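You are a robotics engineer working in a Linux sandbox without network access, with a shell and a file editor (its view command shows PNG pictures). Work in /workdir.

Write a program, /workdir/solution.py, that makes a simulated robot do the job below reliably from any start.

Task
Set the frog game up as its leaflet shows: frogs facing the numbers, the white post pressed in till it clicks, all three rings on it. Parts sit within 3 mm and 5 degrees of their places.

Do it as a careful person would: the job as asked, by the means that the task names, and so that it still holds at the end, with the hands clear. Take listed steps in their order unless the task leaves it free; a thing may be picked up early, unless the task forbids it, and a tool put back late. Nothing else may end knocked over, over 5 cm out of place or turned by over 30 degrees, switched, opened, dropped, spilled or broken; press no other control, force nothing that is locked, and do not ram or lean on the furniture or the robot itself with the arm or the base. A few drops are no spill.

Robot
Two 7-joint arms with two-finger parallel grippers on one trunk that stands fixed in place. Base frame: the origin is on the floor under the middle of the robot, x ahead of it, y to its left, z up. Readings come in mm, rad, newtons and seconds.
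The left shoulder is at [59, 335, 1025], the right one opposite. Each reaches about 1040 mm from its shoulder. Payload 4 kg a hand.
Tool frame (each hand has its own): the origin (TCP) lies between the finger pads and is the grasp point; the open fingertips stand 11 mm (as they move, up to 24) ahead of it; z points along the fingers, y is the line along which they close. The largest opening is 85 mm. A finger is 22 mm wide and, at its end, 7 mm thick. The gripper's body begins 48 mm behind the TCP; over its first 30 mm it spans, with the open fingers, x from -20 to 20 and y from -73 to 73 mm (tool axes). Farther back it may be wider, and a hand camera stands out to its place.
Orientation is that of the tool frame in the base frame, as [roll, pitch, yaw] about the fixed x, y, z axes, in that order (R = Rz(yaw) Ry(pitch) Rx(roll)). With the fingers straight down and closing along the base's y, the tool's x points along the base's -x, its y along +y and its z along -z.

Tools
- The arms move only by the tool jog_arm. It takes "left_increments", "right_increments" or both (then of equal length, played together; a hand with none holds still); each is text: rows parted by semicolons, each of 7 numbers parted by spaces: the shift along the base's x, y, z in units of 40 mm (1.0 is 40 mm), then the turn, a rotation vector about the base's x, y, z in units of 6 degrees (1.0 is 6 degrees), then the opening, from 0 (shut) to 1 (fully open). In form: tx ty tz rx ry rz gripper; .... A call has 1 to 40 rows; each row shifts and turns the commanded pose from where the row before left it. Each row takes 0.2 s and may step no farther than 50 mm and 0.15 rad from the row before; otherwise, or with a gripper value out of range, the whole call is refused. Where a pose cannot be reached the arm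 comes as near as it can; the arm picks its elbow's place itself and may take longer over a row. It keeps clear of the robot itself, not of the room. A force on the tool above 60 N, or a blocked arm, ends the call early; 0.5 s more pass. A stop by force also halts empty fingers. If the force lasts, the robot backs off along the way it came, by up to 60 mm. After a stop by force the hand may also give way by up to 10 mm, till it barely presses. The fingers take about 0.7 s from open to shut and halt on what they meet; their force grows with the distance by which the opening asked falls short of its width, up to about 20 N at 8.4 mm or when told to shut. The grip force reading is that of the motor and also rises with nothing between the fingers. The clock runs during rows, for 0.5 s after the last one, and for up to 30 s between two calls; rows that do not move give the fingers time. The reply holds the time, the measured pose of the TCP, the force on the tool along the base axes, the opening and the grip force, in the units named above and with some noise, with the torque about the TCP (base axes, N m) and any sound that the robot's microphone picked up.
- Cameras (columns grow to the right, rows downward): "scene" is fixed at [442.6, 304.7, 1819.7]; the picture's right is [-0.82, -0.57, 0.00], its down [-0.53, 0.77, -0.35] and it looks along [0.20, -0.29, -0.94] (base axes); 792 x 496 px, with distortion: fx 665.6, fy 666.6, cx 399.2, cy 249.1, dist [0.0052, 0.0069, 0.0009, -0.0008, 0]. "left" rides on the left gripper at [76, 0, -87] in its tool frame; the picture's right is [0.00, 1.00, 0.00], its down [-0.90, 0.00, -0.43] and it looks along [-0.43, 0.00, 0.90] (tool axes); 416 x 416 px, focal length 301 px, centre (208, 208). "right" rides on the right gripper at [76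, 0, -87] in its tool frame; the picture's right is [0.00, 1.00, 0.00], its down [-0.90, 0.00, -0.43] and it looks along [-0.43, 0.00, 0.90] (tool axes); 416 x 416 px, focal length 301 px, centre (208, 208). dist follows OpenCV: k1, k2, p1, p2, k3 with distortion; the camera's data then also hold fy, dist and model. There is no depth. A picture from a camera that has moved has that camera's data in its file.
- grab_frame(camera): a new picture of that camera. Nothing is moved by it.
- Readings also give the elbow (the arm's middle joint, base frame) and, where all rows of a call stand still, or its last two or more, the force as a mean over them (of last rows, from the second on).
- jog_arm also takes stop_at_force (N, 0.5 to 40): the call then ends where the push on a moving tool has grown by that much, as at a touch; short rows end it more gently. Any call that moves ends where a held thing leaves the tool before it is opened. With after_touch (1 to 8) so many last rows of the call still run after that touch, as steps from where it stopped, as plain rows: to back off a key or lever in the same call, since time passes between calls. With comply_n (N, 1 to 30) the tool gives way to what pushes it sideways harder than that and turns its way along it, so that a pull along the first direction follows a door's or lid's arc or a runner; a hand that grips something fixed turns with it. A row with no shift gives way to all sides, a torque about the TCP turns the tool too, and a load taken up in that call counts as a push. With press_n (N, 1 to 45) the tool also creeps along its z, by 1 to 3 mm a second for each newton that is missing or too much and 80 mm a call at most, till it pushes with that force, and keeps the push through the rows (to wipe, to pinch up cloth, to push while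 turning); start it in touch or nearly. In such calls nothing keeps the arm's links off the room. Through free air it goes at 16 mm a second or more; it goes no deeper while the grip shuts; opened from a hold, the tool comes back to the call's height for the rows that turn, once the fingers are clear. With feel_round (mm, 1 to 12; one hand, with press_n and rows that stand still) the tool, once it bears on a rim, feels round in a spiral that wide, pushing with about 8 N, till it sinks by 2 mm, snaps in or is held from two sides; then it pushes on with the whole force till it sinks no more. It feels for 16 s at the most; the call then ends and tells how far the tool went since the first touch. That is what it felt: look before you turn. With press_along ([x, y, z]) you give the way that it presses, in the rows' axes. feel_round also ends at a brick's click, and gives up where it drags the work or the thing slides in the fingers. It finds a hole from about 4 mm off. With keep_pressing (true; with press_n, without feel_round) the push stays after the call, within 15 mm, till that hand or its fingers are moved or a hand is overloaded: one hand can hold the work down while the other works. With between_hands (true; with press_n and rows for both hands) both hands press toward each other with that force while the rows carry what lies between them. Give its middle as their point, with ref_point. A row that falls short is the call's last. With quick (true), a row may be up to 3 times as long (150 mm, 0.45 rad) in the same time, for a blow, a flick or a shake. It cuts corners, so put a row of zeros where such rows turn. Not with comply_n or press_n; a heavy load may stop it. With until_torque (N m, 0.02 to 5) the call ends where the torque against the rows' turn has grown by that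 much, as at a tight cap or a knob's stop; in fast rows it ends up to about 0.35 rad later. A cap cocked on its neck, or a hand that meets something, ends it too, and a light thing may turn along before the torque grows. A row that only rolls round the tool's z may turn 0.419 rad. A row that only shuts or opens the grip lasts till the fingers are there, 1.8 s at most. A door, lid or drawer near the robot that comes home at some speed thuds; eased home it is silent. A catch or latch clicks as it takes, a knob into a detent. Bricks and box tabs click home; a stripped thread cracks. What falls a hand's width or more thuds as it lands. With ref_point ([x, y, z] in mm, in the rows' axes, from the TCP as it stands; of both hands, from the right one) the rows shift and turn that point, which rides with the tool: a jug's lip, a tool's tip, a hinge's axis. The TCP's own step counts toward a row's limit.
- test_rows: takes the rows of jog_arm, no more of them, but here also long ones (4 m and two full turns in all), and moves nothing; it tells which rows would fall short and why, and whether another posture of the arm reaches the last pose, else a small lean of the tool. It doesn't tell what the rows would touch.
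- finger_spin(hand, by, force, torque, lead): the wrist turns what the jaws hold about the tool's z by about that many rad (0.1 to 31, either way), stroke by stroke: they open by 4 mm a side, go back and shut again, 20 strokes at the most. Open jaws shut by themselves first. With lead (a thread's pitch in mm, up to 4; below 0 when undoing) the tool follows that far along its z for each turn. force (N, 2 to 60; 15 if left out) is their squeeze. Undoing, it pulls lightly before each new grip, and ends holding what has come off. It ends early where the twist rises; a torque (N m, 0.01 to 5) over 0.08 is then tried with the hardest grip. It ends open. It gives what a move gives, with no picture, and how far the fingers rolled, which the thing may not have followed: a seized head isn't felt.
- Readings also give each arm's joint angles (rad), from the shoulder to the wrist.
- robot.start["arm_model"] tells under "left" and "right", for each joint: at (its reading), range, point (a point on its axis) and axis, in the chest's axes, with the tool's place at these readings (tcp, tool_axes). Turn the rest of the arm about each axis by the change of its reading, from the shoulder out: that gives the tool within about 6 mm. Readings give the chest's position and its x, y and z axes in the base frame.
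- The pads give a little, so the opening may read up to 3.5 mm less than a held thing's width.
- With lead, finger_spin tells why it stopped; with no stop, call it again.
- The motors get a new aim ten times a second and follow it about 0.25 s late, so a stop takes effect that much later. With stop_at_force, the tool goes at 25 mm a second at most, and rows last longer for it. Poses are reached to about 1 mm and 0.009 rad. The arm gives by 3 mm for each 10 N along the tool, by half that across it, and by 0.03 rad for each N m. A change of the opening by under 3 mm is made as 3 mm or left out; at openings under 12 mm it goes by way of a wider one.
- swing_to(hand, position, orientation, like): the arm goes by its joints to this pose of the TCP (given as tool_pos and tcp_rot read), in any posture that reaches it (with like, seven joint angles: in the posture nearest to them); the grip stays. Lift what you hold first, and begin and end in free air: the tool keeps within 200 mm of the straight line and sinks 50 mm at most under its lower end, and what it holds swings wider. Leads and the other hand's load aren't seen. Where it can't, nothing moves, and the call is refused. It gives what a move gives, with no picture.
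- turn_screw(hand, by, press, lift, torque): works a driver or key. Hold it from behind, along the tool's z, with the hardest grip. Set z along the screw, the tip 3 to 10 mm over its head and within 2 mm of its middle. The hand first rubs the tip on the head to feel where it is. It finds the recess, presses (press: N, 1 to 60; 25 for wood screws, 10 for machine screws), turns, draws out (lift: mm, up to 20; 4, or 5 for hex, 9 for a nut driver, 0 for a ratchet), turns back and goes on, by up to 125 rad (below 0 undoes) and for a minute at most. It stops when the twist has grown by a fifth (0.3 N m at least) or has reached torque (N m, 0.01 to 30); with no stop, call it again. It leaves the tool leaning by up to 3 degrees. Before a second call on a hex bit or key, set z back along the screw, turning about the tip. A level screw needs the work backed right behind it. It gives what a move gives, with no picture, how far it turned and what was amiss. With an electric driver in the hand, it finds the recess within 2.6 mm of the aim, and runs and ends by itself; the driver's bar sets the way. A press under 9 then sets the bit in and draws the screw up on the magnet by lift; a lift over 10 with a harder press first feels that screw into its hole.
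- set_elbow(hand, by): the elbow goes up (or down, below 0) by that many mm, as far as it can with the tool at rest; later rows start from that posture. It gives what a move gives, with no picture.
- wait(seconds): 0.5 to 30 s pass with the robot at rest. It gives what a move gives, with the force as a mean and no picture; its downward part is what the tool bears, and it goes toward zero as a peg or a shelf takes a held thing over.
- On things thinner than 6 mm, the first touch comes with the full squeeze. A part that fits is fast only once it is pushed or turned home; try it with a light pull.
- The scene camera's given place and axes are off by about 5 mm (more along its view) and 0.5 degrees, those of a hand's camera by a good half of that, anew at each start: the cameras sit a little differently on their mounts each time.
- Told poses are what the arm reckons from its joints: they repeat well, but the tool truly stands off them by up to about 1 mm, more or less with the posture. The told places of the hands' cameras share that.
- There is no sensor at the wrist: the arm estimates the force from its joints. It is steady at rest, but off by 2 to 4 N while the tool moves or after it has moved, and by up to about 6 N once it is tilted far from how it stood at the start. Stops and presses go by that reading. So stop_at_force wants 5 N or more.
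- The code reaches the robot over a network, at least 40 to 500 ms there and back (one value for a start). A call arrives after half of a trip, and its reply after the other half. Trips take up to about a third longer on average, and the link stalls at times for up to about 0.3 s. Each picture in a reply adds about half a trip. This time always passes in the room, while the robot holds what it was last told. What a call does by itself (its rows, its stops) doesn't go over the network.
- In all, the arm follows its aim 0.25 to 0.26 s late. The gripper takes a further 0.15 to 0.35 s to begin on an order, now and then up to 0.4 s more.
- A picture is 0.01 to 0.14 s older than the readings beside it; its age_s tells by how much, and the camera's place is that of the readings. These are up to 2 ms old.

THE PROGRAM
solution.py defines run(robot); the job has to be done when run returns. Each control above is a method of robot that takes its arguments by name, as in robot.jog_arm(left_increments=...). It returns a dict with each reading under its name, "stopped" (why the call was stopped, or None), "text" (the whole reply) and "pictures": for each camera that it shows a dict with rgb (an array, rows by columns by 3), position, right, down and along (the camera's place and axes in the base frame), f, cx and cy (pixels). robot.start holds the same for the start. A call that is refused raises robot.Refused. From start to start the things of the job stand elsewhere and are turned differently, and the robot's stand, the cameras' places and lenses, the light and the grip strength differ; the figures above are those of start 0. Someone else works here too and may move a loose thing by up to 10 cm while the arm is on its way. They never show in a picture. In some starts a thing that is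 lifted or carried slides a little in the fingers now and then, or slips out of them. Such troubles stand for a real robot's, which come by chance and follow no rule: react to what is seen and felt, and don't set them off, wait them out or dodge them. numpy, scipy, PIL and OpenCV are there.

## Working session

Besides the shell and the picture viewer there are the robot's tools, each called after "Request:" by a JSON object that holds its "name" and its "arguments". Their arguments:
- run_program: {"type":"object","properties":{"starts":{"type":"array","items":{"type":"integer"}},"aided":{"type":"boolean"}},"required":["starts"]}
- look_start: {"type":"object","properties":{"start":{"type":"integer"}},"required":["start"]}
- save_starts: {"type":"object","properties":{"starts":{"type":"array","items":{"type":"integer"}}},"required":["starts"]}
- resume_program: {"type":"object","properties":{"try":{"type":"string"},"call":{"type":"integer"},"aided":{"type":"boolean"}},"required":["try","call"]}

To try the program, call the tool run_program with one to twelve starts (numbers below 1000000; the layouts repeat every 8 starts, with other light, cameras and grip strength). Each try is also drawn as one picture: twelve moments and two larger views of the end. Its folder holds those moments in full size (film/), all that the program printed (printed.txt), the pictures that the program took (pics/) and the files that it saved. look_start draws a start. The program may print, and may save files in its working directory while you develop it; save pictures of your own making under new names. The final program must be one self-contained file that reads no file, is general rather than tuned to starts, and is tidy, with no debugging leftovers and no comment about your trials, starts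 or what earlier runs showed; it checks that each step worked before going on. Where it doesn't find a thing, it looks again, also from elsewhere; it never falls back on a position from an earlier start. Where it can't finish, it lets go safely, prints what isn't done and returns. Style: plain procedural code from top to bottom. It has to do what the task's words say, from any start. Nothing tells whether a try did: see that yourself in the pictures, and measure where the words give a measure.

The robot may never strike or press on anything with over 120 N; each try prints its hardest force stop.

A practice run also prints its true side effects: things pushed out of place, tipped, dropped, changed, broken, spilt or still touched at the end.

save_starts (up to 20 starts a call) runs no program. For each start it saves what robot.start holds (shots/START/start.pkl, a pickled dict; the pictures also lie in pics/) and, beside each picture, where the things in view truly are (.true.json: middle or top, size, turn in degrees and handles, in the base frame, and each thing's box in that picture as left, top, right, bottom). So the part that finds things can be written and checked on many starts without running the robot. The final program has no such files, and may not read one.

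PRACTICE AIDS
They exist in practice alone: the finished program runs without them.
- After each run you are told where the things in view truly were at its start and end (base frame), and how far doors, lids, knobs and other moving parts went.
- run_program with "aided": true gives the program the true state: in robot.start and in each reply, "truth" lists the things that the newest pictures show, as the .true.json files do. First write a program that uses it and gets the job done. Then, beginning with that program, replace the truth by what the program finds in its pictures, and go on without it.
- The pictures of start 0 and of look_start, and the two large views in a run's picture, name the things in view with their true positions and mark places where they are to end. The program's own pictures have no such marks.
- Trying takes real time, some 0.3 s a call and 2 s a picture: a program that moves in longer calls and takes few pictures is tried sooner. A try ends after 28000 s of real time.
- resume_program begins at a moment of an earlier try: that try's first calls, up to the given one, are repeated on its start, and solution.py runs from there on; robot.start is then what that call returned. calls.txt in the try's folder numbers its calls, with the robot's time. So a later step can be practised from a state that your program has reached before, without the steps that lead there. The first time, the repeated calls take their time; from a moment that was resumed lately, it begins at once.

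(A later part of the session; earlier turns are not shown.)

```bash
cd /workdir; cat src/40_vision.py src/50_find.py | head -c 29000
```

```text
# ---------------------------------------------------------------- seeing

WOOD = np.array([190, 148, 106])
LENS_LEEWAY = (3, 3, 3, 0.3, 0.3, 0.3)
VIEW_LEEWAY = (0.4, 0.4, 0.4, 0.06, 0.06, 0.06)
ON_TABLE = (4, 4, 0.3, 0.05, 0.05, 4)
ASKEW = (3, 3, 3, 3, 3, 3)
FALLEN = (6, 6, 4, 15, 15, 15)


def take_view(job, hand):
    """A hand camera's picture in standard colours, with the camera's pose and the hands in it."""
    picture = job["robot"].grab_frame(camera=hand)["pictures"][hand]
    rgb, focus = picture["rgb"].astype(np.float32), picture["f"]
    centre = np.array([picture["cx"], picture["cy"]]) - 0.5
    if "dist" in picture:
        optics = np.array([[focus, 0, centre[0]], [0, picture["fy"], centre[1]], [0, 0, 1]])
        ideal = np.array([[focus, 0, centre[0]], [0, focus, centre[1]], [0, 0, 1]])
        rgb = cv2.undistort(rgb, optics, np.array(picture["dist"]), None, ideal)
    if hand not in job["gains"]:
        job["gains"][hand] = wood_gains(rgb)
    rgb = rgb * job["gains"][hand]
    told = frame(picture["position"])
    axes = np.c_[picture["right"], picture["down"], picture["along"]]
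    told[:3, :3] = Rotation.from_matrix(axes).as_matrix()
    hands = []
    for arm in SIDE:
        solids = hand_solids(int(job["now"][f"{arm}_gripper_width"]))
        hands += placed(tool_pose(job, arm), solids[:6] if arm == hand else solids)
    return dict(hand=hand, told=told, camera=told @ job["lenses"][hand], focus=focus,
                centre=centre, hands=hands, rgb=cv2.GaussianBlur(rgb, (0, 0), 0.6),
                light=cv2.GaussianBlur((rgb / 255) ** 2.2, (0, 0), 0.6))


def wood_gains(rgb):
    """Channel gains that give the table top its standard colour."""
    pixels = rgb.reshape(-1, 3) + 1
    green, blue = pixels[:, 1] / pixels[:, 0], pixels[:, 2] / pixels[:, 0]
    wooden = (abs(green - 0.78) < 0.15) & (abs(blue - 0.56) < 0.22) & (pixels[:, 0] > 60)
    return (WOOD / np.median(pixels[wooden], axis=0)).astype(np.float32)


def likeness(rgb, colour):
    """How green, red, blue, white or brass each pixel is, from 0 to 1."""
    red, green, blue = np.moveaxis(rgb + 6, -1, 0)
    if colour == "green":
        return ramp(green / red, 1.0, 1.25) * ramp(green / blue, 1.0, 1.1) * ramp(green, 35, 55)
    if colour == "red":
        return ramp((red - green - 1.5 * np.maximum(green - blue, 0)) / (red + 30), 0.1, 0.22)
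    if colour == "blue":
        return ramp((blue - red) / (blue + 30), 0.04, 0.18) * ramp(blue / green, 1.0, 1.15)
    if colour == "white":
        return ramp(blue / red, 0.72, 0.88) * ramp(green / red, 1.2, 1.08) * ramp(green, 70, 110)
    deep = ramp(blue / np.maximum(red, green), 0.42, 0.3) * ramp(green / red, 0.52, 0.62)
    gleaming = ramp(green - blue - 1.2 * abs(red - green), 16, 32)
    return np.maximum(deep, gleaming) * ramp(green / red, 1.6, 1.3)


def colour_map(view, colour):
    if colour not in view:
        view[colour] = likeness(view["rgb"], colour).astype(np.float32)
    return view[colour]


def edge_map(view, blur):
    """For each pixel, the cosine and sine of twice an edge's direction, fading where it is weak."""
    if ("edges", blur) not in view:
        down, right = np.gradient(np.log(view["rgb"] + 30), axis=(0, 1))
        sums = np.dstack([dot(right, right), dot(down, down), dot(right, down)])
        xx, yy, xy = cv2.split(cv2.GaussianBlur(sums.astype(np.float32), (0, 0), blur))
        view["edges", blur] = np.dstack([xx - yy, 2 * xy]) / (xx + yy + 0.004 / blur)[..., None]
    return view["edges", blur]


def edge_strength(view, blur, pixels, normals):
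    """Near 1 where the picture has an edge across the normal."""
    doubled = np.stack([normals[..., 0] ** 2 - normals[..., 1] ** 2, 2 * normals.prod(-1)], -1)
    return dot(sample(edge_map(view, blur), pixels), doubled)


def sample(image, pixels):
    pixels = pixels.astype(np.float32)
    return cv2.remap(image, pixels[..., 0], pixels[..., 1], cv2.INTER_LINEAR,
                     borderMode=cv2.BORDER_REPLICATE)


def project(view, points):
    local = (points - view["camera"][:3, 3]) @ view["camera"][:3, :3]
    return local[..., :2] / np.maximum(local[..., 2:], 5) * view["focus"] + view["centre"]


def unproject(view, pixels, height):
    """Where the rays through the pixels meet a level plane."""
    rays = np.c_[(pixels - view["centre"]) / view["focus"], np.ones(len(pixels))]
    rays, eye = rays @ view["camera"][:3, :3].T, view["camera"][:3, 3]
    return eye + rays * ((height - eye[2]) / rays[:, 2:])


def in_picture(view, pixels, border):
    return np.all((pixels > border) & (pixels < np.array(view["rgb"].shape[1::-1]) - border), -1)


def hidden(eye, points, solids, margin=1.5):
    """Which points lie in or behind the solids, as seen from the eye."""
    behind = np.zeros(len(points), bool)
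    for _, planes in solids:
        rate = (points - eye) @ planes[:, :3].T + 1e-9
        when = (margin - planes[:, :3] @ eye - planes[:, 3]) / rate
        behind |= (np.where(rate < 0, when, 0).max(1, initial=0)
                   < np.where(rate > 0, when, 1).min(1, initial=1))
    return behind


def blockers(job, view, name, pose):
    """The solids that may hide a thing near the pose in this view."""
    solids = view["hands"] + solids_of(job, [other for other in job["poses"] if other != name])
    if name == "box":
        return solids + placed(pose, facts(name)["solids"][1:])
    middle, radius = size_of(name)
    eye = view["camera"][:3, 3]
    sight = apply(pose, middle) - eye
    near = []
    for corners, planes in solids:
        centre = corners.mean(0)
        nearest = eye + sight * np.clip((centre - eye) @ sight / (sight @ sight), 0, 1)
        if norm(centre - nearest) < radius + 25 + norm(corners - centre, axis=1).max():
            near.append((corners, planes))
    return near


def silhouette(view, solids):
    """Points along the outline of the solids taken together, and the picture's outward normals."""
    cover = np.zeros(2 * np.array(view["rgb"].shape[:2]), np.uint8)
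    points, normals = [], []
    for corners, _ in solids:
        flat = project(view, corners)
        tails = cv2.convexHull(flat.astype(np.float32), returnPoints=False).ravel()
        heads = np.roll(tails, -1)
        cv2.fillConvexPoly(cover, np.round(flat[tails] * 32).astype(np.int32), 1, shift=4)
        edges = flat[heads] - flat[tails]
        lengths = norm(edges, axis=1) + 1e-9
        ends = np.cumsum(lengths)
        marks = np.arange(1, ends[-1], 2)
        edge = np.searchsorted(ends, marks)
        share = ((ends[edge] - marks) / lengths[edge])[:, None]
        points.append(corners[tails[edge]] * share + corners[heads[edge]] * (1 - share))
        normals.append(unit(edges[edge, ::-1] * (1, -1)))
    points, normals = np.vstack(points), np.vstack(normals)
    outer = np.ones(len(points), bool)
    for distance in (1, 2.5):
        cells = np.round(2 * (project(view, points) + distance * normals)).astype(int)
        cells = np.clip(cells, 0, np.array(cover.shape[::-1]) - 1)
        outer &= cover[cells[:, 1], cells[:, 0]] == 0
    return points[outer], normals[outer]


def creases(view, solids):
    """Points along the first solid's edges between two faces in sight, and their normals."""
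    eye, (corners, planes) = view["camera"][:3, 3], solids[0]
    facing = planes[unit(eye - corners.mean(0)) @ planes[:, :3].T > 0.08]
    touching = (abs(facing[:, :3] @ corners.T + facing[:, 3:]) < 0.05).astype(int)
    points, normals = [np.zeros((0, 3))], [np.zeros((0, 2))]
    for pair in np.argwhere(np.triu(touching.T @ touching, 1) > 1):
        edge = np.diff(project(view, corners[pair]), axis=0)[0]
        points.append(np.linspace(*corners[pair], int(norm(edge) / 2) + 2)[1:-1])
        normals.append(np.tile(unit(edge[::-1] * (1, -1)), (len(points[-1]), 1)))
    seen = ~hidden(eye, np.vstack(points), solids[1:], 0)
    return np.vstack(points)[seen], np.vstack(normals)[seen]


def outline(view, name, pose, in_front):
    """The visible edges of a thing at a pose: points, their pixels and outward normals."""
    if name == "box":
        points = apply(pose, RIMS[0])
        along = np.cross(UP, RIMS[1]) @ pose[:3, :3].T
        tangents = project(view, points + 0.2 * along) - project(view, points)
        normals = unit(tangents[:, ::-1] * (-1, 1))
    else:
        solids = placed(pose, facts(name)["solids"])
        points, normals = silhouette(view, solids)
        if facts(name).get("faceted"):
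            inner = creases(view, placed(pose, facets_of(name)))
            points, normals = map(np.vstack, zip((points, normals), inner))
    pixels = project(view, points)
    seen = in_picture(view, pixels, 5) & ~hidden(view["camera"][:3, 3], points, in_front)
    return points[seen], pixels[seen], normals[seen]


def find_edges(view, name, pixels, normals, reach):
    """How far along its normal the picture's edge lies from each pixel, and if one is there."""
    steps = np.arange(-reach - 3, reach + 3.01, 0.25)
    spots = pixels[:, None] + steps[:, None] * normals[:, None]
    rgb, light = sample(view["rgb"], spots), sample(view["light"], spots)
    colour = sample(colour_map(view, facts(name)["colour"]), spots)
    offsets = steps[12:-12]
    slope = norm(rgb[:, 10:-14] - rgb[:, 14:-10], axis=-1)
    if name == "box":
        darker = rgb[:, 18:-6, 1] < rgb[:, 6:-18, 1]
        gate = colour[:, 6:-18] * np.maximum(darker, 1 - colour[:, 18:-6])
    else:
        gate = 0.3 + colour[:, 4:-20] * (1 - colour[:, 22:-2])
    gate *= edge_strength(view, 1, spots[:, 12:-12], normals[:, None]) > 0.3
    peak = (slope >= np.roll(slope, 1, 1)) & (slope >= np.roll(slope, -1, 1))
    peak[:, [0, -1]] = False
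    merit = np.sqrt(slope) * gate * peak * np.exp(-(offsets / reach) ** 2)

    # Blur mixes light, not pixel values, so the edge's middle is sought in linear light.
    around = np.clip(merit.argmax(1)[:, None] + np.arange(-6, 7), 0, len(offsets) - 1)
    weight = np.take_along_axis(norm(light[:, 10:-14] - light[:, 14:-10], axis=-1), around, 1)
    weight = np.maximum(weight - 0.6 * weight.max(1, keepdims=True), 0) + 1e-12
    return dot(offsets[around], weight) / weight.sum(1), merit.max(1) > 0.8


def pull(points, gradients):
    """How residuals change with a shift and a turn of the frame that the points are given in."""
    return np.c_[gradients, np.radians(np.cross(points, gradients))]


def pivot_of(job, name):
    """The frame in which a thing is free to move: the tool that holds it, or else a level one."""
    for hand, (held, _) in job["held"].items():
        if held == name:
            return tool_pose(job, hand)
    return frame(job["poses"][name][:3, 3])


def fit(job, views, leeway, reaches=(6, 4, 3, 2, 2)):
    """Adjusts poses till the outlines lie on the pictures' edges.

    `leeway` names the things (or hands, for their lenses) that may move and tells by about how
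    much. Each camera may stand a little off too, but not the one that rides with a held part.
    """
    keys = list(leeway) + list(range(len(views)))
    slack = [np.multiply(VIEW_LEEWAY, 0.01 if view["hand"] in job["held"] else 1) for view in views]
    firmness = 1 / np.concatenate(list(leeway.values()) + slack) ** 2
    names = [key for key in leeway if key not in SIDE]
    pivots = {name: pivot_of(job, name) for name in names}
    firsts = {name: inv(pivots[name]) @ job["poses"][name] for name in names}
    lenses = dict(job["lenses"])
    mounts = [view["camera"] @ inv(lenses[view["hand"]]) for view in views]
    in_front = {(i, name): blockers(job, view, name, job["poses"][name])
                for i, view in enumerate(views) for name in names}
    change = np.zeros((len(keys), 6))
    for reach in reaches:
        rows, misses, weights = [np.zeros((0, change.size))], [[]], [[]]
        for (index, name), solids in in_front.items():
            view = views[index]
            points, pixels, normals = outline(view, name, job["poses"][name], solids)
            if len(points) < 5:
                continue
            offsets, found = find_edges(view, name, pixels, normals, reach)
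            local = apply(inv(view["camera"]), points)
            gradient = np.c_[normals, -dot(normals, local[:, :2]) / local[:, 2]]
            gradient *= view["focus"] / local[:, 2:]
            turn = view["camera"][:3, :3].T @ pivots[name][:3, :3]
            row = np.zeros((len(points), len(keys), 6))
            row[:, keys.index(name)] = pull(apply(inv(pivots[name]), points), gradient @ turn)
            for key in {index, view["hand"]} & set(keys):
                row[:, keys.index(key)] = -pull(local, gradient)
            rows.append(row[found].reshape(-1, change.size))
            misses.append(offsets[found])
            weights.append(np.full(found.sum(), 4.0 if name == "box" else 1.0))
        rows, misses, weights = np.vstack(rows), np.concatenate(misses), np.concatenate(weights)
        step = np.zeros(change.size)
        for width in (1, 0.5, 0.25, 0.25):
            trusted = rows.T * (weights / (1 + ((misses - rows @ step) / (width * reach)) ** 2))
            step = np.linalg.solve(trusted @ rows + np.diag(firmness),
                                   trusted @ misses - firmness * change.ravel())
        change += step.reshape(-1, 6)
        for key, own in zip(keys, change):
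            if key in names:
                put_at(job, key, nudged(pivots[key], own) @ firsts[key])
            elif key in SIDE:
                job["lenses"][key] = nudged(lenses[key], own)
            else:
                views[key]["camera"] = nudged(mounts[key] @ job["lenses"][views[key]["hand"]], own)


def agreement(view, name, pose, in_front, shifts, step):
    """For each shift of a pose, the sum over its outline of how well edges and colour fit."""
    points, _, normals = outline(view, name, pose, in_front)
    if len(points) < 5:
        return np.zeros(len(shifts)), 0
    few = slice(None, None, len(points) // 80 + 1)
    spots, normals = project(view, points[few] + shifts[:, None]), normals[few]
    distance = norm(points.mean(0) - view["camera"][:3, 3])
    blur = int(np.clip(round(0.5 * step * view["focus"] / distance), 1, 3))
    colour, across = colour_map(view, facts(name)["colour"]), normals * (blur + 1)
    contrast = sample(colour, spots - across) - sample(colour, spots + across)
    fits = 0.7 * edge_strength(view, blur, spots, normals) + 0.3 * contrast
    return fits.mean(1) * len(points), len(points)


def scan(job, views, name, around, span, step, turns, plane=None):
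    """The best pose on a grid about a pose, and its score from 0 to 1.

    The grid and the turns lie in the x-y plane of the frame `plane`, or else are level.
    """
    plane = frame(around[:3, 3]) if plane is None else plane
    offsets = np.arange(-round(span / step), round(span / step) + 1) * step
    shifts = np.array(list(product(offsets, offsets, [0]))) @ plane[:3, :3].T
    in_front = [blockers(job, view, name, around) for view in views]
    best = (-1, around)
    for turn in turns:
        pose = plane @ frame(yaw=turn) @ inv(plane) @ around
        sums, counts = zip(*(agreement(view, name, pose, solids, shifts, step)
                             for view, solids in zip(views, in_front)))
        scores = sum(sums) / max(sum(counts), 30)
        if scores.max() > best[0]:
            best = (scores.max(), shifted(pose, shifts[scores.argmax()]))
    return best


def best_of(finds):
    return max(finds, key=lambda find: find[0])


def score(job, views, name):
    return scan(job, views, name, job["poses"][name], 0, 1, [0])[0]


def share_seen(job, view, name, pose):
    """How much of a thing at a pose the view shows, from 0 to 1."""
    points = apply(pose, part_skin(kind_of(name)))
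    points = points[points[:, 2] >= np.median(points[:, 2]) - 1]
    points = points[::len(points) // 60 + 1]
    behind = hidden(view["camera"][:3, 3], points, blockers(job, view, name, pose), 0)
    return np.mean(in_picture(view, project(view, points), 5) & ~behind)


def showing(job, views, name, pose):
    """The views that show a good share of a thing at a pose, the best first."""
    shares = [share_seen(job, view, name, pose) for view in views]
    return [views[i] for i in np.argsort(shares, kind="stable")[::-1] if shares[i] > 0.35]


# ---------------------------------------------------------------- finding things

WORK_AREA = ((470, -560), (FAR_LIMIT - 8, 490))
FROM_AFAR = 0.8  # the share of a near picture's score that a far one has to reach
ROUGHLY = (30, 8)  # how near a hand has to come to the place that it is to look from
SWEEPS = [(0, 25), (45, 40), (-30, 12)]  # azimuth and tilt of the looks over the table
BOX_VIEWS = [(0, 45, 280), (80, 45, 260), (0, 5, 230)]  # the like, and the distance, for the box


def ground(job, name, spot):
    """How high over the table the box or the holder is at a spot, if one of them is there."""
    for under in {"box", "holder"} & set(job["poses"]) - {name}:
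        corners = facts(under)["solids"][0][0]
        if np.all(abs(apply(inv(job["poses"][under]), spot)[:2]) < corners.max(0)[:2]):
            return np.ptp(corners[:, 2])
    return 0


def upright(job, name, pose):
    """The pose, set level on what lies under it, or into the holder."""
    height = ground(job, name, pose[:3, 3])
    if "sunk" in facts(name) and (height == HOLDER_HEIGHT or "holder" not in job["poses"]):
        height = HOLDER_HEIGHT - facts(name)["sunk"]
    return frame((*pose[:2, 3], job["table"] + height + facts(name)["rest"]), heading(pose))


def laid(job, name, pose):
    """The pose, raised or lowered till the part touches what lies under it."""
    corners = apply(pose, corners_of(name))
    return raised(pose, job["table"] + ground(job, name, corners.mean(0)) - corners[:, 2].min())


@lru_cache(None)
def stances(distance):
    """Tool poses from which the camera has the origin a little above its picture's middle."""
    angles = product(range(0, 360, 15), range(5, 80, 10), range(0, 360, 20))
    return np.array([frame(yaw=azimuth, pitch=tilt) @ frame((0, 0, distance), spin, roll=172)
                     for azimuth, tilt, spin in angles]) @ inv(LENS)


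def viewpoint(job, hand, points, toward, distance, seen_through=()):
    """A free pose from which the camera sees the points from about the given direction."""
    middle = points.mean(0)
    poses = shifted(np.vstack([stances(distance), stances(distance + 80)]), middle)
    eyes = (poses @ LENS)[:, :3, 3]
    costs = 2 * strain(job, hand, poses) + (angle_between(eyes - middle, toward) / 15) ** 2
    costs += (norm(eyes - middle, axis=1) - distance) / 15
    costs += angle_between(poses[:, :3, 0], tool_pose(job, hand)[:3, 0]) / 90
    heights = widened(relief(job, solids_of(job, job["poses"])), 10)
    in_front = solids_of(job, [name for name in job["poses"] if name not in seen_through])
    busy = OTHER[hand] in job["held"]
    if busy:
        width = int(job["now"][f"{OTHER[hand]}_gripper_width"])
        in_front += placed(tool_pose(job, OTHER[hand]), hand_solids(width))
    best = (np.inf, None)
    for i in np.argsort(costs):
        if costs[i] >= best[0]:
            break
        if clear(job, heights, poses[i], hand_skin(WIDE_OPEN), 15) and (
                not busy or arm_gap(job, hand, poses[i]) > 40):
            cost = costs[i] + 10 * hidden(eyes[i], points, in_front, 0).mean()
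            best = min(best, (cost, i))
    if best[1] is None:
        raise RuntimeError(f"the {hand} hand has no place to look from")
    return poses[best[1]]


def look(job, hand, points, toward, distance):
    job["opening"][hand] = WIDE_OPEN
    travel(job, hand, viewpoint(job, hand, np.array(points), toward, distance), ROUGHLY)
    return take_view(job, hand)


def sweep(job, azimuth, tilt):
    """Pictures of the whole work area."""
    return [look(job, hand, [(670, y * SIDE[hand], job["table"])],
                 bearing(180 - azimuth * SIDE[hand], tilt), 400)
            for hand, y in product(free_hands(job), (370, 220, 60))]


def patches(job, view, kind):
    """Areas and poses for a kind of part at patches of its colour that nothing known explains."""
    mask = (colour_map(view, KINDS[kind]["colour"]) > 0.5).astype(np.uint8)
    for corners, _ in view["hands"] + solids_of(job, set(job["poses"]) - {"holder", "box"}):
        if apply(inv(view["camera"]), corners)[:, 2].min() > 5:
            hull = cv2.convexHull(np.round(project(view, corners)).astype(np.int32))
            cv2.polylines(cv2.fillConvexPoly(mask, hull, 0), [hull], True, 0, 5)
    _, _, sizes, middles = cv2.connectedComponentsWithStats(cv2.morphologyEx(
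        mask, cv2.MORPH_CLOSE, np.ones((5, 5))))
    middle, radius = size_of(kind)
    found = []
    for size, pixel in zip(sizes[1:], middles[1:]):
        for level in job["table"] + KINDS[kind]["rest"] + np.array([BOX_HEIGHT, 0]):
            spot = unproject(view, pixel[None], level + max(middle[2], 0))[0]
            pose = upright(job, kind, frame(spot))
            if abs(pose[2, 3] - level) < BOX_HEIGHT / 2:
                scale = norm(spot - view["camera"][:3, 3]) / view["focus"]
                length, area = size[2:4].max() * scale, size[4] * scale ** 2
                if length > 0.7 * radius and area > 60 and in_work_area(spot):
                    found.append((area, pose))
                break
    return found


def in_work_area(spot):
    return np.all((spot[:2] > WORK_AREA[0]) & (spot[:2] < WORK_AREA[1]))


def missing(job, kind):
    return [name for name in names_of(kind) if name not in job["poses"]]


def lost_parts(job):
    return [name for kind in dict(STEPS) for name in missing(job, kind)]


def seeds(job, views, kind):
    """Poses from which to seek a kind of part, no two of them close together."""
    found = [patch for view in views for patch in patches(job, view, kind)]
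    kept = []
    if kind == "post" and "holder" in job["poses"]:
        kept.append(upright(job, kind, job["poses"]["holder"] @ frame((*HOLDER_SLOTS[kind][0], 0))))
    for _, pose in sorted(found, key=lambda patch: -patch[0]):
        if not any(close(pose, old, 8 + size_of(kind)[1] / 3, 360) for old in kept):
            kept.append(pose)
    return kept


def search(job, views, name, around):
    """Seeks a thing that stands near a pose, turned any way. Returns its score and pose."""
    views = showing(job, views, name, around)[:4]
    if not views:
        return 0, around
    radius, twins = size_of(name)[1], facts(name)["twins"]
    step = np.clip(radius / 12, 2, 4)
    turn = np.degrees(2 * step / radius)
    sectors = np.array_split(np.arange(0, 360 / len(twins), turn), max(4 // len(twins), 1))
    fine = np.arange(-2, 3) * turn / 3 if twins != ALL_ROUND else [0]
    for span in (min(8 + radius / 2, 50), 16):
        rough = [scan(job, views[:2], name, around, span, step, turns)[1] for turns in sectors]
        value, pose = best_of(scan(job, views, name, pose, 1.5 * step, step / 2, fine)
                              for pose in rough)
        shown = showing(job, views, name, pose)
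        if shown and in_work_area(pose[:3, 3]) and vacant(job, name, pose):
            return value * (1 if len(shown) > 1 else 0.85), pose
    return 0, around


def seek(job, views, kinds):
    """Notes the missing things of these kinds that the views show standing, the clearest first."""
    while True:
        finds = [(*search(job, views, missing(job, kind)[0], seed), kind)
                 for kind in kinds if missing(job, kind) for seed in seeds(job, views, kind)]
        count = len(job["poses"])
        for value, pose, kind in sorted(finds, key=lambda find: -find[0]):
            if (value > FROM_AFAR * facts(kind)["match"] and missing(job, kind)
                    and vacant(job, kind, pose) and has_bore(job, views, kind, pose)):
                name = missing(job, kind)[0]
                put_at(job, name, pose)
                fit(job, showing(job, views, name, pose), {name: ON_TABLE})
        if len(job["poses"]) == count:
            return


def has_bore(job, views, name, pose):
    """Whether a ring shows a brass face about a darker hole, unlike other round things."""
    if kind_of(name) != "ring":
        return True
    for view in showing(job, views, name, pose):
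        eye = apply(inv(pose), view["camera"][:3, 3])
        heights = np.full(24, 9 * (eye[2] > 0))
        rounds = [np.c_[radius * circle(24), heights] for radius in (4.5, 10.7)]
        hole, face = sample(view["rgb"], project(view, apply(pose, rounds)))
        fitting = (face.sum(1) > 1.15 * hole.sum(1)) & (face[:, 0] > 0.95 * face[:, 1])
        if abs(unit(eye)[2]) > 0.5 and fitting.mean() > 0.6:
            return True
    return False


def vacant(job, name, pose):
    """Whether a part could be at the pose beside the known things."""
    heights = relief(job, solids_of(job, set(standing(job)) - {"holder", name}))
    points = apply(pose, part_skin(kind_of(name)))
    return np.mean(heights[cells_of(points)] > points[:, 2].min() + 2) < 0.25


def face_print(job, views):
    """Turns the red board's pose so that -x is the printed side."""
    pose, votes = job["poses"]["red board"], 0
    for view, side in product(views, (1, -1)):
        points = apply(pose, list(product([-4 * side], range(-60, 61, 10), range(45, 90, 10))))
        eye, pixels = view["camera"][:3, 3], project(view, points)
        in_front = blockers(job, view, "red board", pose)
        seen = in_picture(view, pixels, 5) & ~hidden(eye, points, in_front)
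        if seen.any() and angle_between(eye - points.mean(0), -side * pose[:3, 0]) < 75:
            votes += side * np.sum(sample(colour_map(view, "brass"), pixels[None, seen]) - 0.15)
    if votes < 0:
        put_at(job, "red board", pose @ frame(yaw=180))


def place_holder(job):
    """Notes the holder's pose that suits the most of what stands in it, and lies nearest."""
    last, options = {**job["last seen"], **job["poses"]}.get("holder", frame()), []
    for name in in_holder(job):
        pose = job["poses"][name]
        slot = frame((*pose[:2, 3], job["table"]), heading(last if name == "post" else pose))
        options += [slot @ frame((-x, -y, 0)) for x, y in HOLDER_SLOTS[kind_of(name)]]
    if options:
        job["poses"]["holder"] = max(options, key=lambda pose: (
            sum(close(pose, other, 10, 3) for other in options), -norm((pose - last)[:2, 3])))


def find_standing(job, views):
    """Seeks the parts as they stand ready, the big and plain ones first."""
    seek(job, views, ["red board"])
    if not missing(job, "red board"):
        face_print(job, views)
    seek(job, views, ["blue board", "spinner"])
    place_holder(job)
    seek(job, views, ["post"])
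    seek(job, views, ["big frog", "small frog", "bridge", "ring"])


def centre_lens(job, hand, views):
    """Shifts a lens sideways till the fingers in its pictures mirror each other about the TCP."""
    tcp, focus = inv(LENS @ job["lenses"][hand])[:3, 3], views[0]["focus"]
    column, row = tcp[:2] / tcp[2] * focus + views[0]["centre"]
    strip = np.log(np.median([view["rgb"][int(row) - 20:int(row) + 50] for view in views], 0) + 30)
    shift = min(range(-40, 41), key=lambda by: abs(strip - np.roll(strip[:, ::-1], by, 1)).mean())
    aside = (column - (strip.shape[1] - 1 + shift) / 2) * tcp[2] / focus
    job["lenses"][hand] = job["lenses"][hand] @ frame((aside, 0, 0))


def calibrate(job, views):
    """Measures the table's height and how the cameras sit on the hands, from views of the box."""
    middle = [apply(job["poses"]["box"], (-10, 0, 0))]
    for view in views:
        view["camera"] = view["told"]
    for hand, (azimuth, tilt, distance) in product(SIDE, BOX_VIEWS):
        views.append(look(job, hand, middle, bearing(180 - azimuth * SIDE[hand], tilt), distance))
    leeway = dict(box=(5, 5, 10, 0.02, 0.02, 3), left=LENS_LEEWAY, right=LENS_LEEWAY)
    fit(job, views, leeway, (10, 8, 6, 4, 3, 2, 2))
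    for hand in SIDE:
        centre_lens(job, hand, [view for view in views if view["hand"] == hand])
    job["table"] = job["poses"]["box"][2, 3] - BOX_HEIGHT
    job["poses"] = {"box": job["poses"]["box"]}


def fallen_poses(job, views, name, spot):
    """The likeliest poses of a part that lies about the spot, any side up."""
    middle, radius = size_of(name)
    step, finds = np.clip(radius / 12, 2.5, 5), []
    rolls = range(0, 360, 30) if facts(name)["twins"] != ALL_ROUND else (0, 180)
    for pitch, roll in [*product(range(-60, 61, 30), rolls), (90, 0), (-90, 0)]:
        pose = laid(job, name, frame(spot, 0, pitch, roll) @ frame(-middle))
        finds.append(scan(job, views, name, pose, 4 * step, step, range(0, 360, 15), frame(spot)))
    return [pose for _, pose in sorted(finds, key=lambda find: -find[0])[:12]]


def refined(job, views, name, pose, leeway, reaches=(4, 3, 3, 2, 2)):
    """The score and pose of a part after fitting it from a rough pose."""
    trial = dict(job, 
```

```bash
cd /workdir; cat src/40_vision.py src/50_find.py | tail -c +29001; cat src/60_plan.py
```

```text
poses={**job["poses"], name: pose})
    views = [dict(view) for view in views]
    fit(trial, views, {name: leeway}, reaches)
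    return score(trial, views, name), trial["poses"][name]


def identify(job, views, name, spot):
    """Notes how near views show a missing part about a spot: seated, standing or fallen over."""
    least, twins = facts(name)["match"], facts(name)["twins"]
    for kind, seat in open_steps(job):
        goal = job["poses"]["box"] @ seat
        if kind == kind_of(name) and norm(goal[:2, 3] - spot[:2]) < 40:
            job["seated"][name] = seat
            put_at(job, name, goal)
            if sits(job, views, name, least):
                return
            del job["seated"][name], job["poses"][name]
    standing_pose = search(job, views, name, upright(job, name, frame(spot)))[1]
    value, pose = refined(job, views, name, standing_pose, ON_TABLE)
    finds = [refined(job, views, name, rough, FALLEN, (10, 8, 6, 5, 4, 3, 2, 2))
             for rough in fallen_poses(job, views, name, spot)]
    value, pose = best_of([(value + 0.05, pose)] + finds)
    if name == "post" and not stands(pose):  # only its rounded head tells its ends apart
        value, pose = best_of(refined(job, views, name, either, ASKEW, (3, 2, 2, 2))
                              for either in (pose, pose @ END_OVER_END))
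    if tilt_of(pose) > 1 and close(pose, laid(job, name, pose), 6, 1):
        pose = laid(job, name, pose)
    if twins == ALL_ROUND:
        pose = pose @ frame(yaw=np.degrees(np.arctan2(pose[2, 1], pose[2, 0])))
    if value > least and vacant(job, name, pose) and has_bore(job, views, name, pose):
        put_at(job, name, pose)
        if name == "red board":
            face_print(job, views)


def examine(job, name, around, reach):
    """Looks from close by and from three sides for a missing part within reach of a pose."""
    middle, radius = size_of(name)
    spot, distance = apply(laid(job, name, around), middle), 140 + 2.2 * radius
    hand = max(free_hands(job), key=lambda hand: SIDE[hand] * spot[1])
    views = [look(job, hand, [spot], bearing(180, 10), distance)]
    near = [apply(pose, middle) for pose in seeds(job, views, kind_of(name))]
    near = [(norm((point - spot)[:2]), point) for point in near]
    _, spot = min(near + [(reach, spot)], key=lambda option: option[0])
    views += [look(job, hand, [spot], bearing(azimuth, 42), distance) for azimuth in (120, 240)]
    identify(job, views, name, spot)


def recover(job, views, name):
    """Examines where a missing part was last seen, then patches of its colour.

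    Of these, the near ones come first, and those that have not yet been examined for it.
    """
    last, visited = job["last seen"].get(name), job["examined"].setdefault(name, [])
    places = sorted(seeds(job, views, kind_of(name)), key=lambda pose: (
        sum(300 * close(pose, old, 25, 360) for old in visited)
        + (0 if last is None else norm((pose - last)[:2, 3]))))
    if last is not None:
        examine(job, name, last, 150)
    for pose in places[:4]:
        if name not in job["poses"]:
            visited.append(pose)
            examine(job, name, pose, 40)


def still_there(job, views, name, share=1.0):
    """Measures a loose thing anew. Tells whether the views show it at about its known place."""
    value, pose = scan(job, views, name, job["poses"][name], 6, 1, (-4, -2, 0, 2, 4))
    if value < 0.9 * share * facts(name)["match"]:
        return False
    put_at(job, name, pose)
    fit(job, views, {name: ON_TABLE}, (4, 3, 2, 2))
    return True


def sits(job, views, name, least):
    """Whether the views show a part in its seat with that score, and no better beside it."""
    seat = job["poses"][name]
    in_seat, _ = best_of(scan(job, views, name, raised(seat, height), 1.5, 0.75, [0])
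                         for height in (-1, 0, 1))
    _, pose = best_of(scan(job, views, name, raised(seat, height), 9, 1.5, (-6, 0, 6))
                      for height in (0, 5, 10))
    value, pose = refined(job, views, name, pose, ASKEW)
    if close(seat, pose, 3, 360):
        return max(value, in_seat) > least
    return in_seat > max(least, value - 0.1)


def review(job, views):
    """Measures the known things anew, and forgets those that are gone from their places."""
    for name in sorted(set(standing(job)) - {"holder"}, key=lambda name: name != "box"):
        seen = name in job["poses"] and showing(job, views, name, job["poses"][name])
        if seen and name in job["seated"]:
            if not covered(job, name) and not sits(job, seen, name, 0.5 * facts(name)["match"]):
                forget(job, name)
        elif seen and not still_there(job, seen, name, FROM_AFAR):
            forget(job, name)


def covered(job, name):
    """Whether a ring lies on top of a seated part."""
    above = raised(job["seated"][name], 9)
    return any(close(above, seat, 1, 360) for seat in job["seated"].values())


def survey(job):
    """Looks the table over, and again from elsewhere while something is missing."""
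    for hand in job["held"]:
        withdraw(job, hand)
    for azimuth, tilt in SWEEPS:
        views = sweep(job, azimuth, tilt)
        review(job, views)
        seek(job, views, ["box"])
        if missing(job, "box"):
            continue
        if not job["first seen"]:
            find_standing(job, views)
            calibrate(job, views)
            find_standing(job, views)
            job["first seen"] = dict(job["poses"])
        for name in lost_parts(job):
            recover(job, views, name)
            place_holder(job)
        if not lost_parts(job):
            return
    if missing(job, "box"):
        raise RuntimeError("the box is not to be seen")


# ---------------------------------------------------------------- planning

REGRIP_COST, ODD_GRIP_COST = 4, 6
PLAYS = (7, 11, 16)  # how much wider than a part the fingers may open
ON_ITS_SIDE = [frame(roll=90), frame(roll=-90)]


@lru_cache(None)
def grips_for(kind):
    """Tool poses in a standing part's frame at which the fingers hold it; costs; widths."""
    part = KINDS[kind]
    grips, costs = [], []
    for side, lean, (spot, room) in product(part["sides"], range(-20, 66, 5), part["holds"]):
        sine, cosine = abs(np.sin(np.radians(lean))), np.cos(np.radians(lean))
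        inside_edge = min(11, 0.45 * (room - 1.5) / (sine + 1e-6))
        inside_tip = min(14, (room - 1.5 - inside_edge * sine) / cosine)
        offset = (np.sign(lean) * (11 - inside_edge), 0, inside_tip - finger_reach(part["width"]))
        grips.append(frame(spot, side, lean) @ FINGERS_DOWN @ frame(offset))
        costs.append(((lean - 25) / 25) ** 2 + (spot[0] / 15) ** 2 + (spot[1] / 40) ** 2
                     + 3 * ("frog" in kind and side == 0))
    return np.array(grips), np.array(costs), np.full(len(costs), part["width"])


@lru_cache(None)
def grips_all_round(kind):
    """The like for a part that may lie any way: a group of tool poses for each direction."""
    part, points, (middle, radius) = KINDS[kind], skin(KINDS[kind]["solids"], 2), size_of(kind)
    tips = radius * np.array(list(product(np.linspace(-1, 1, 17), [0], np.linspace(-1, 1, 33))))
    pinches = {(part["sides"][0], part["width"]), part.get("across")} - {None}
    groups = []
    for (side, width), flip, lean in product(pinches, (0, 180), range(0, 360, 5)):
        tool = frame(middle * UP, side + flip, lean) @ FINGERS_DOWN
        local, rough = apply(inv(tool), points), apply(inv(tool), part_skin(kind))
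        outer = local[abs(local[:, 1]) > width / 2 - 0.8]
        outer = outer[::len(outer) // 500 + 1]
        aside, behind = abs(outer[:, 0] - tips[:, :1]), tips[:, 2:] - outer[:, 2]
        in_the_way = (abs(outer[:, 1]) > width / 2 + 0.8) & (behind > -1) & (aside < 12)
        at_palm = (abs(rough[:, 0] - tips[:, :1]) < 24) & (tips[:, 2:] - rough[:, 2] > 55)
        gripped = (aside < 9.5) & (behind > 1.5) & (behind < 36)
        area = gripped.sum(1) * ~in_the_way.any(1) * ~at_palm.any(1)
        lever = norm((gripped @ outer)[:, ::2], axis=1) / np.maximum(area, 1)
        share = area / max(gripped.sum(1).max(), 1)
        grips = shifted([tool] * len(tips), (tips - finger_reach(width) * UP) @ tool[:3, :3].T)
        groups.append((grips, np.where(share > 0.12, 2 * (1 - share) + lever / 20, np.inf), width))
    return groups


@lru_cache(None)
def grips_between(kind, *levels):
    """The best grip from each direction that keeps the hand over some level planes."""
    found = []
    for grips, costs, width in grips_all_round(kind):
        points = np.vstack([hand_skin(int(width)), hand_skin(int(width) + PLAYS[1])])
        for level in np.array(levels):
            rises = level @ grips
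            lowest = rises[:, 3] + (points @ rises[0, :3]).min()
            costs = np.where(lowest > 1.5, costs + 3 * abs(1 + rises[0, 2]) ** 1.5, np.inf)
        found.append((grips[costs.argmin()], costs.min(), width))
    grips, costs, widths = map(np.array, zip(*found))
    return grips[costs < np.inf], costs[costs < np.inf], widths[costs < np.inf]


def ground_plane(job, name, pose):
    """The plane that a part at a pose rests on or sticks in, in the part's own frame."""
    lowest = apply(pose, corners_of(name))[:, 2].min()
    height = max(lowest, job["table"] + ground(job, name, pose[:3, 3]))
    return tuple(np.round(pose[2] - (0, 0, 0, height), 3))


def grip_options(job, name, start, goal, usual=True):
    """Cost, hand, grip, width and end pose of all ways that are in reach, the cheapest first."""
    if usual and stands(start) and stands(goal):
        grips, costs, widths = grips_for(kind_of(name))
    else:
        grips, costs, widths = grips_between(
            kind_of(name), ground_plane(job, name, start), ground_plane(job, name, goal))
    picks = start @ grips
    options = []
    for hand in SIDE:
        taking = costs + strain(job, hand, raised(picks, 20))
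        taking += ramp(-SIDE[hand] * picks[:, 1, 3], 0, 200) + ODD_GRIP_COST * (not usual)
        if np.all(taking == np.inf):
            continue
        for twin in facts(name)["twins"] if stands(goal) else [0]:
            end = goal @ frame(yaw=twin)
            total = taking + strain(job, hand, raised(end @ grips, 25))
            total += angle_between(picks[:, :3, 0], (end @ grips)[:, :3, 0]) / 120
            options += [(total[i], hand, grips[i], int(widths[i]), end)
                        for i in np.flatnonzero(total < np.inf)]
    return sorted(options, key=lambda option: option[0])


def least_cost(job, name, start, goal):
    """A quick estimate for choose_grip that leaves obstacles out."""
    options = grip_options(job, name, start, goal)
    return options[0][0] if options else np.inf


def way_free(job, heights, pose, opening):
    return all(clear(job, heights, backed(pose, distance), hand_skin(opening), 0.5)
               for distance in ((0,) if abs(pose[2, 1]) < 0.1 else (0, 15, 30, 55)))


def choose_grip(job, name, start, goal, usual=True):
    """The best way to bring a part from the start to the goal with the hand clear at both ends."""
    best = dict(cost=np.inf)
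    options = grip_options(job, name, start, goal, usual)
    if not options:
        return best
    around = relief(job, solids_of(job, set(standing(job)) - {name}))
    own = [placed(pose, facts(name)["solids"]) if stands(pose) else [] for pose in (start, goal)]
    before, after = (widened(np.maximum(around, relief(job, solids)), 2) for solids in own)
    roomy = widened(around, 7)
    for cost, hand, grip, width, end in options:
        if cost >= best["cost"]:
            break
        pick, put = start @ grip, end @ grip
        openings = [width + play for play in PLAYS]
        to_take = [gap for gap in openings if way_free(job, before, pick, gap)]
        to_leave = [gap for gap in openings if way_free(job, after, put, gap)]
        if not to_take or not to_leave:
            continue
        cost += (openings[-1] - to_take[-1]) / 5
        for pose in (pick, put):
            cost += 1.5 * ramp(headroom(roomy, pose, hand_skin(openings[0])), 0, -8)
        if cost < best["cost"]:
            best = dict(name=name, hand=hand, grip=grip, end=end, cost=cost,
                        width=width, to_take=to_take[-1], to_leave=to_leave[0])
    if best["cost"] == np.inf and usual and stands(start) and stands(goal):
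        return choose_grip(job, name, start, goal, usual=False)
    return best


def true_cost(job, name, start, goal):
    return choose_grip(job, name, start, goal)["cost"]


def loose(job, kind):
    return [name for name in names_of(kind) if name in standing(job) and name not in job["seated"]]


def step_cost(job, name, start, goal, cost_of):
    """About what it costs to bring a part to its goal, with a new grip on the way if need be."""
    cost = cost_of(job, name, start, goal)
    if cost < 2 + REGRIP_COST:
        return cost
    ends = [min(cost_of(job, name, pose, pose), 60) for pose in (start, goal)]
    return min(cost, 2 + REGRIP_COST + sum(ends) / 2)


def effort(job, box, cost_of):
    """What the steps would cost with the box at this pose."""
    job = dict(job, poses=dict(job["poses"]), seated=dict(job["seated"]))
    total = sum(min(strain(job, hand, raised(box @ job["way"]["end"] @ inv(in_hand), 25)), 20)
                for hand, (_, in_hand) in job["held"].items())
    for kind, seat in open_steps(job)[len(job["held"]):]:
        put_at(job, "box", box)
        if kind in ("post", "ring") or not loose(job, kind):
            continue
        cost, name = min((step_cost(job, name, job["poses"][name], box @ seat, cost_of), name)
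                         for name in loose(job, kind))
        total += cost
        job["seated"][name] = seat
    return total


def slides(job, name, riders):
    """Poses near its first place to which the box or the holder is free to slide, and costs."""
    start, points = job["poses"][name], part_skin(name)
    home = job["first seen"].get(name, start)
    heights = widened(relief(job, solids_of(job, set(standing(job)) - {name, *riders})), 12)
    sole = points[points[:, 2] < points[:, 2].min() + 1]
    sole = sole[heights[cells_of(apply(start, sole))] < job["table"] + 3]
    found = []
    for back, aside, turn in product((0, 22, 32, 42), range(-30, 31, 15), range(-25, 26, 5)):
        place = shifted(home, (-back, aside, 0)) @ frame(yaw=turn)
        if np.hypot(back, aside) < 45 and all(
                headroom(heights, pose, sole) > -3
                and overhang(job, pose, sole) <= overhang(job, start, sole)
                for pose in line(start, place, 12)):
            change = difference(start, place)
            found.append((place, 1.5 + norm(change[:3]) / 60 + norm(change[3:]) / 30))
    return found


def best_box_place(job):
    """Where to slide the box so that the seats come in reach."""
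    options = sorted(slides(job, "box", job["seated"]),
                     key=lambda option: option[1] + effort(job, option[0], least_cost))
    return min([(job["poses"]["box"], 0)] + options[:8] + options[8:100:8],
               key=lambda option: option[1] + effort(job, option[0], true_cost))[0]


def holder_way(job, goal):
    """How to slide the holder by a blue board so that the red one comes in reach for its goal."""
    poses, riders = job["poses"], in_holder(job)
    own = {name: inv(poses["holder"]) @ poses[name] for name in riders}
    options = [(cost + step_cost(job, "red board", to @ own["red board"], goal, least_cost), to)
               for to, cost in slides(job, "holder", riders)]
    for _, place in sorted(options, key=lambda option: option[0])[:20]:
        way = cheapest(choose_grip(job, name, poses[name], place @ own[name])
                       for name in riders if kind_of(name) == "blue board")
        if way["cost"] < np.inf:
            return way
    raise RuntimeError("the red board is out of reach")


def free_places(job, name, rest):
    """Poses on the table at which a part, tilted like the pose `rest`, has room around it."""
    heights = widened(relief(job, solids_of(job, set(job["poses"]) - {name})), 20)
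    points, twins = part_skin(kind_of(name)), facts(name)["twins"] if stands(rest) else [0]
    rest = shifted(rest, -apply(rest, size_of(name)[0]))
    height = job["table"] - apply(rest, corners_of(name))[:, 2].min()
    grid = product(range(530, 800, 40), range(-360, 361, 45), range(0, 360 // len(twins), 30))
    places = [frame((x, y, height), yaw) @ rest for x, y, yaw in grid]
    return [place for place in places if clear(job, heights, place, points, -1)
            and apply(place, points)[:, 0].min() > WORK_AREA[0][0] + 30]


def righting_rests(name):
    """The tilts at which a part that is let go comes to stand."""
    tilt = facts(name).get("rights")
    leaning = product((tilt, -tilt), ("pitch", "roll")) if tilt else []
    return [np.eye(4)] + [frame(**{axis: angle}) for angle, axis in leaning]


def stopover(job, name, rests, goal=None):
    """The best way to set a part down for a new grip: for the goal, or else to stand it up."""
    start = job["poses"][name]

    def total(place, cost_of):
        cost = cost_of(job, name, start, place)
        if cost == np.inf:
            return cost
        if goal is not None:
            return cost + REGRIP_COST + cost_of(job, name, upright(job, name, place), goal)
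        ends = [laid(job, name, frame(place[:3, 3], yaw) @ rest)
                for yaw in range(0, 360, 90) for rest in righting_rests(name)]
        onward = min(cost_of(job, name, place, end) for end in ends)
        return cost + min(onward, 10 + tilt_of(place) / 10)

    places = [place for rest in rests for place in sorted(
        free_places(job, name, rest), key=lambda place: total(place, least_cost))[:20]]
    return cheapest(dict(choose_grip(job, name, start, place), cost=total(place, true_cost),
                         aim="table") for place in places)


def rough_way(job, name):
    """Any grip about the middle of a hemmed-in part, which will turn in it as it likes."""
    pose, ways = job["poses"][name], []
    points = apply(pose, part_skin(kind_of(name)))
    middle, bottom, top = points.mean(0), points[:, 2].min(), points[:, 2].max()
    heights = widened(relief(job, solids_of(job, set(standing(job)) - {name})), 2)
    for yaw, lean, tips in product(range(0, 360, 15), range(-45, 46, 15), (bottom + 2, middle[2])):
        pick = frame(middle, yaw, lean) @ FINGERS_DOWN
        opening = int(2 * abs(apply(inv(pick), points)[:, 1]).max()) + PLAYS[0]
        fingers = apply(pick, hand_skin(10))
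        rise = tips - fingers[:, 2].min()
        pads = fingers[fingers[:, 2] + rise < top].mean(0)
        pick = shifted(pick, (*(middle - pads)[:2], rise))
        if opening <= WIDE_OPEN and way_free(job, heights, pick, opening):
            ways += [dict(name=name, hand=hand, grip=inv(pose) @ pick, end=pose, aim="aside",
                          cost=strain(job, hand, pick) + (opening + abs(lean)) / 20 + tips - bottom,
                          width=8, to_take=opening, to_leave=opening) for hand in SIDE]
    return cheapest(ways)


def cheapest(ways):
    return min(ways, key=lambda way: way["cost"], default=dict(cost=np.inf))


def next_way(job, kind, seat):
    """How to take a part for a seat: straight there, or first to a place on the table."""
    goal = job["poses"]["box"] @ seat
    poses = {name: job["poses"][name] for name in loose(job, kind)}
    if not poses:
        raise RuntimeError(f"no loose {kind} is to be seen")
    best = cheapest(dict(choose_grip(job, name, pose, goal), aim="seat")
                    for name, pose in poses.items())
    if best["cost"] > 3 + REGRIP_COST:
        best = cheapest([best] + [
            stopover(job, name, [np.eye(4)] if stands(pose) else righting_rests(name), goal)
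            for name, pose in poses.items()])
    if best["cost"] == np.inf:
        best = cheapest(stopover(job, name, [pose, *ON_ITS_SIDE])
                        for name, pose in poses.items() if not stands(pose))
    if best["cost"] == np.inf:
        best = cheapest(rough_way(job, name) for name in poses if "board" not in name)
    if best["cost"] == np.inf:
        raise RuntimeError(f"no grip brings a {kind} to its seat")
    return best
```

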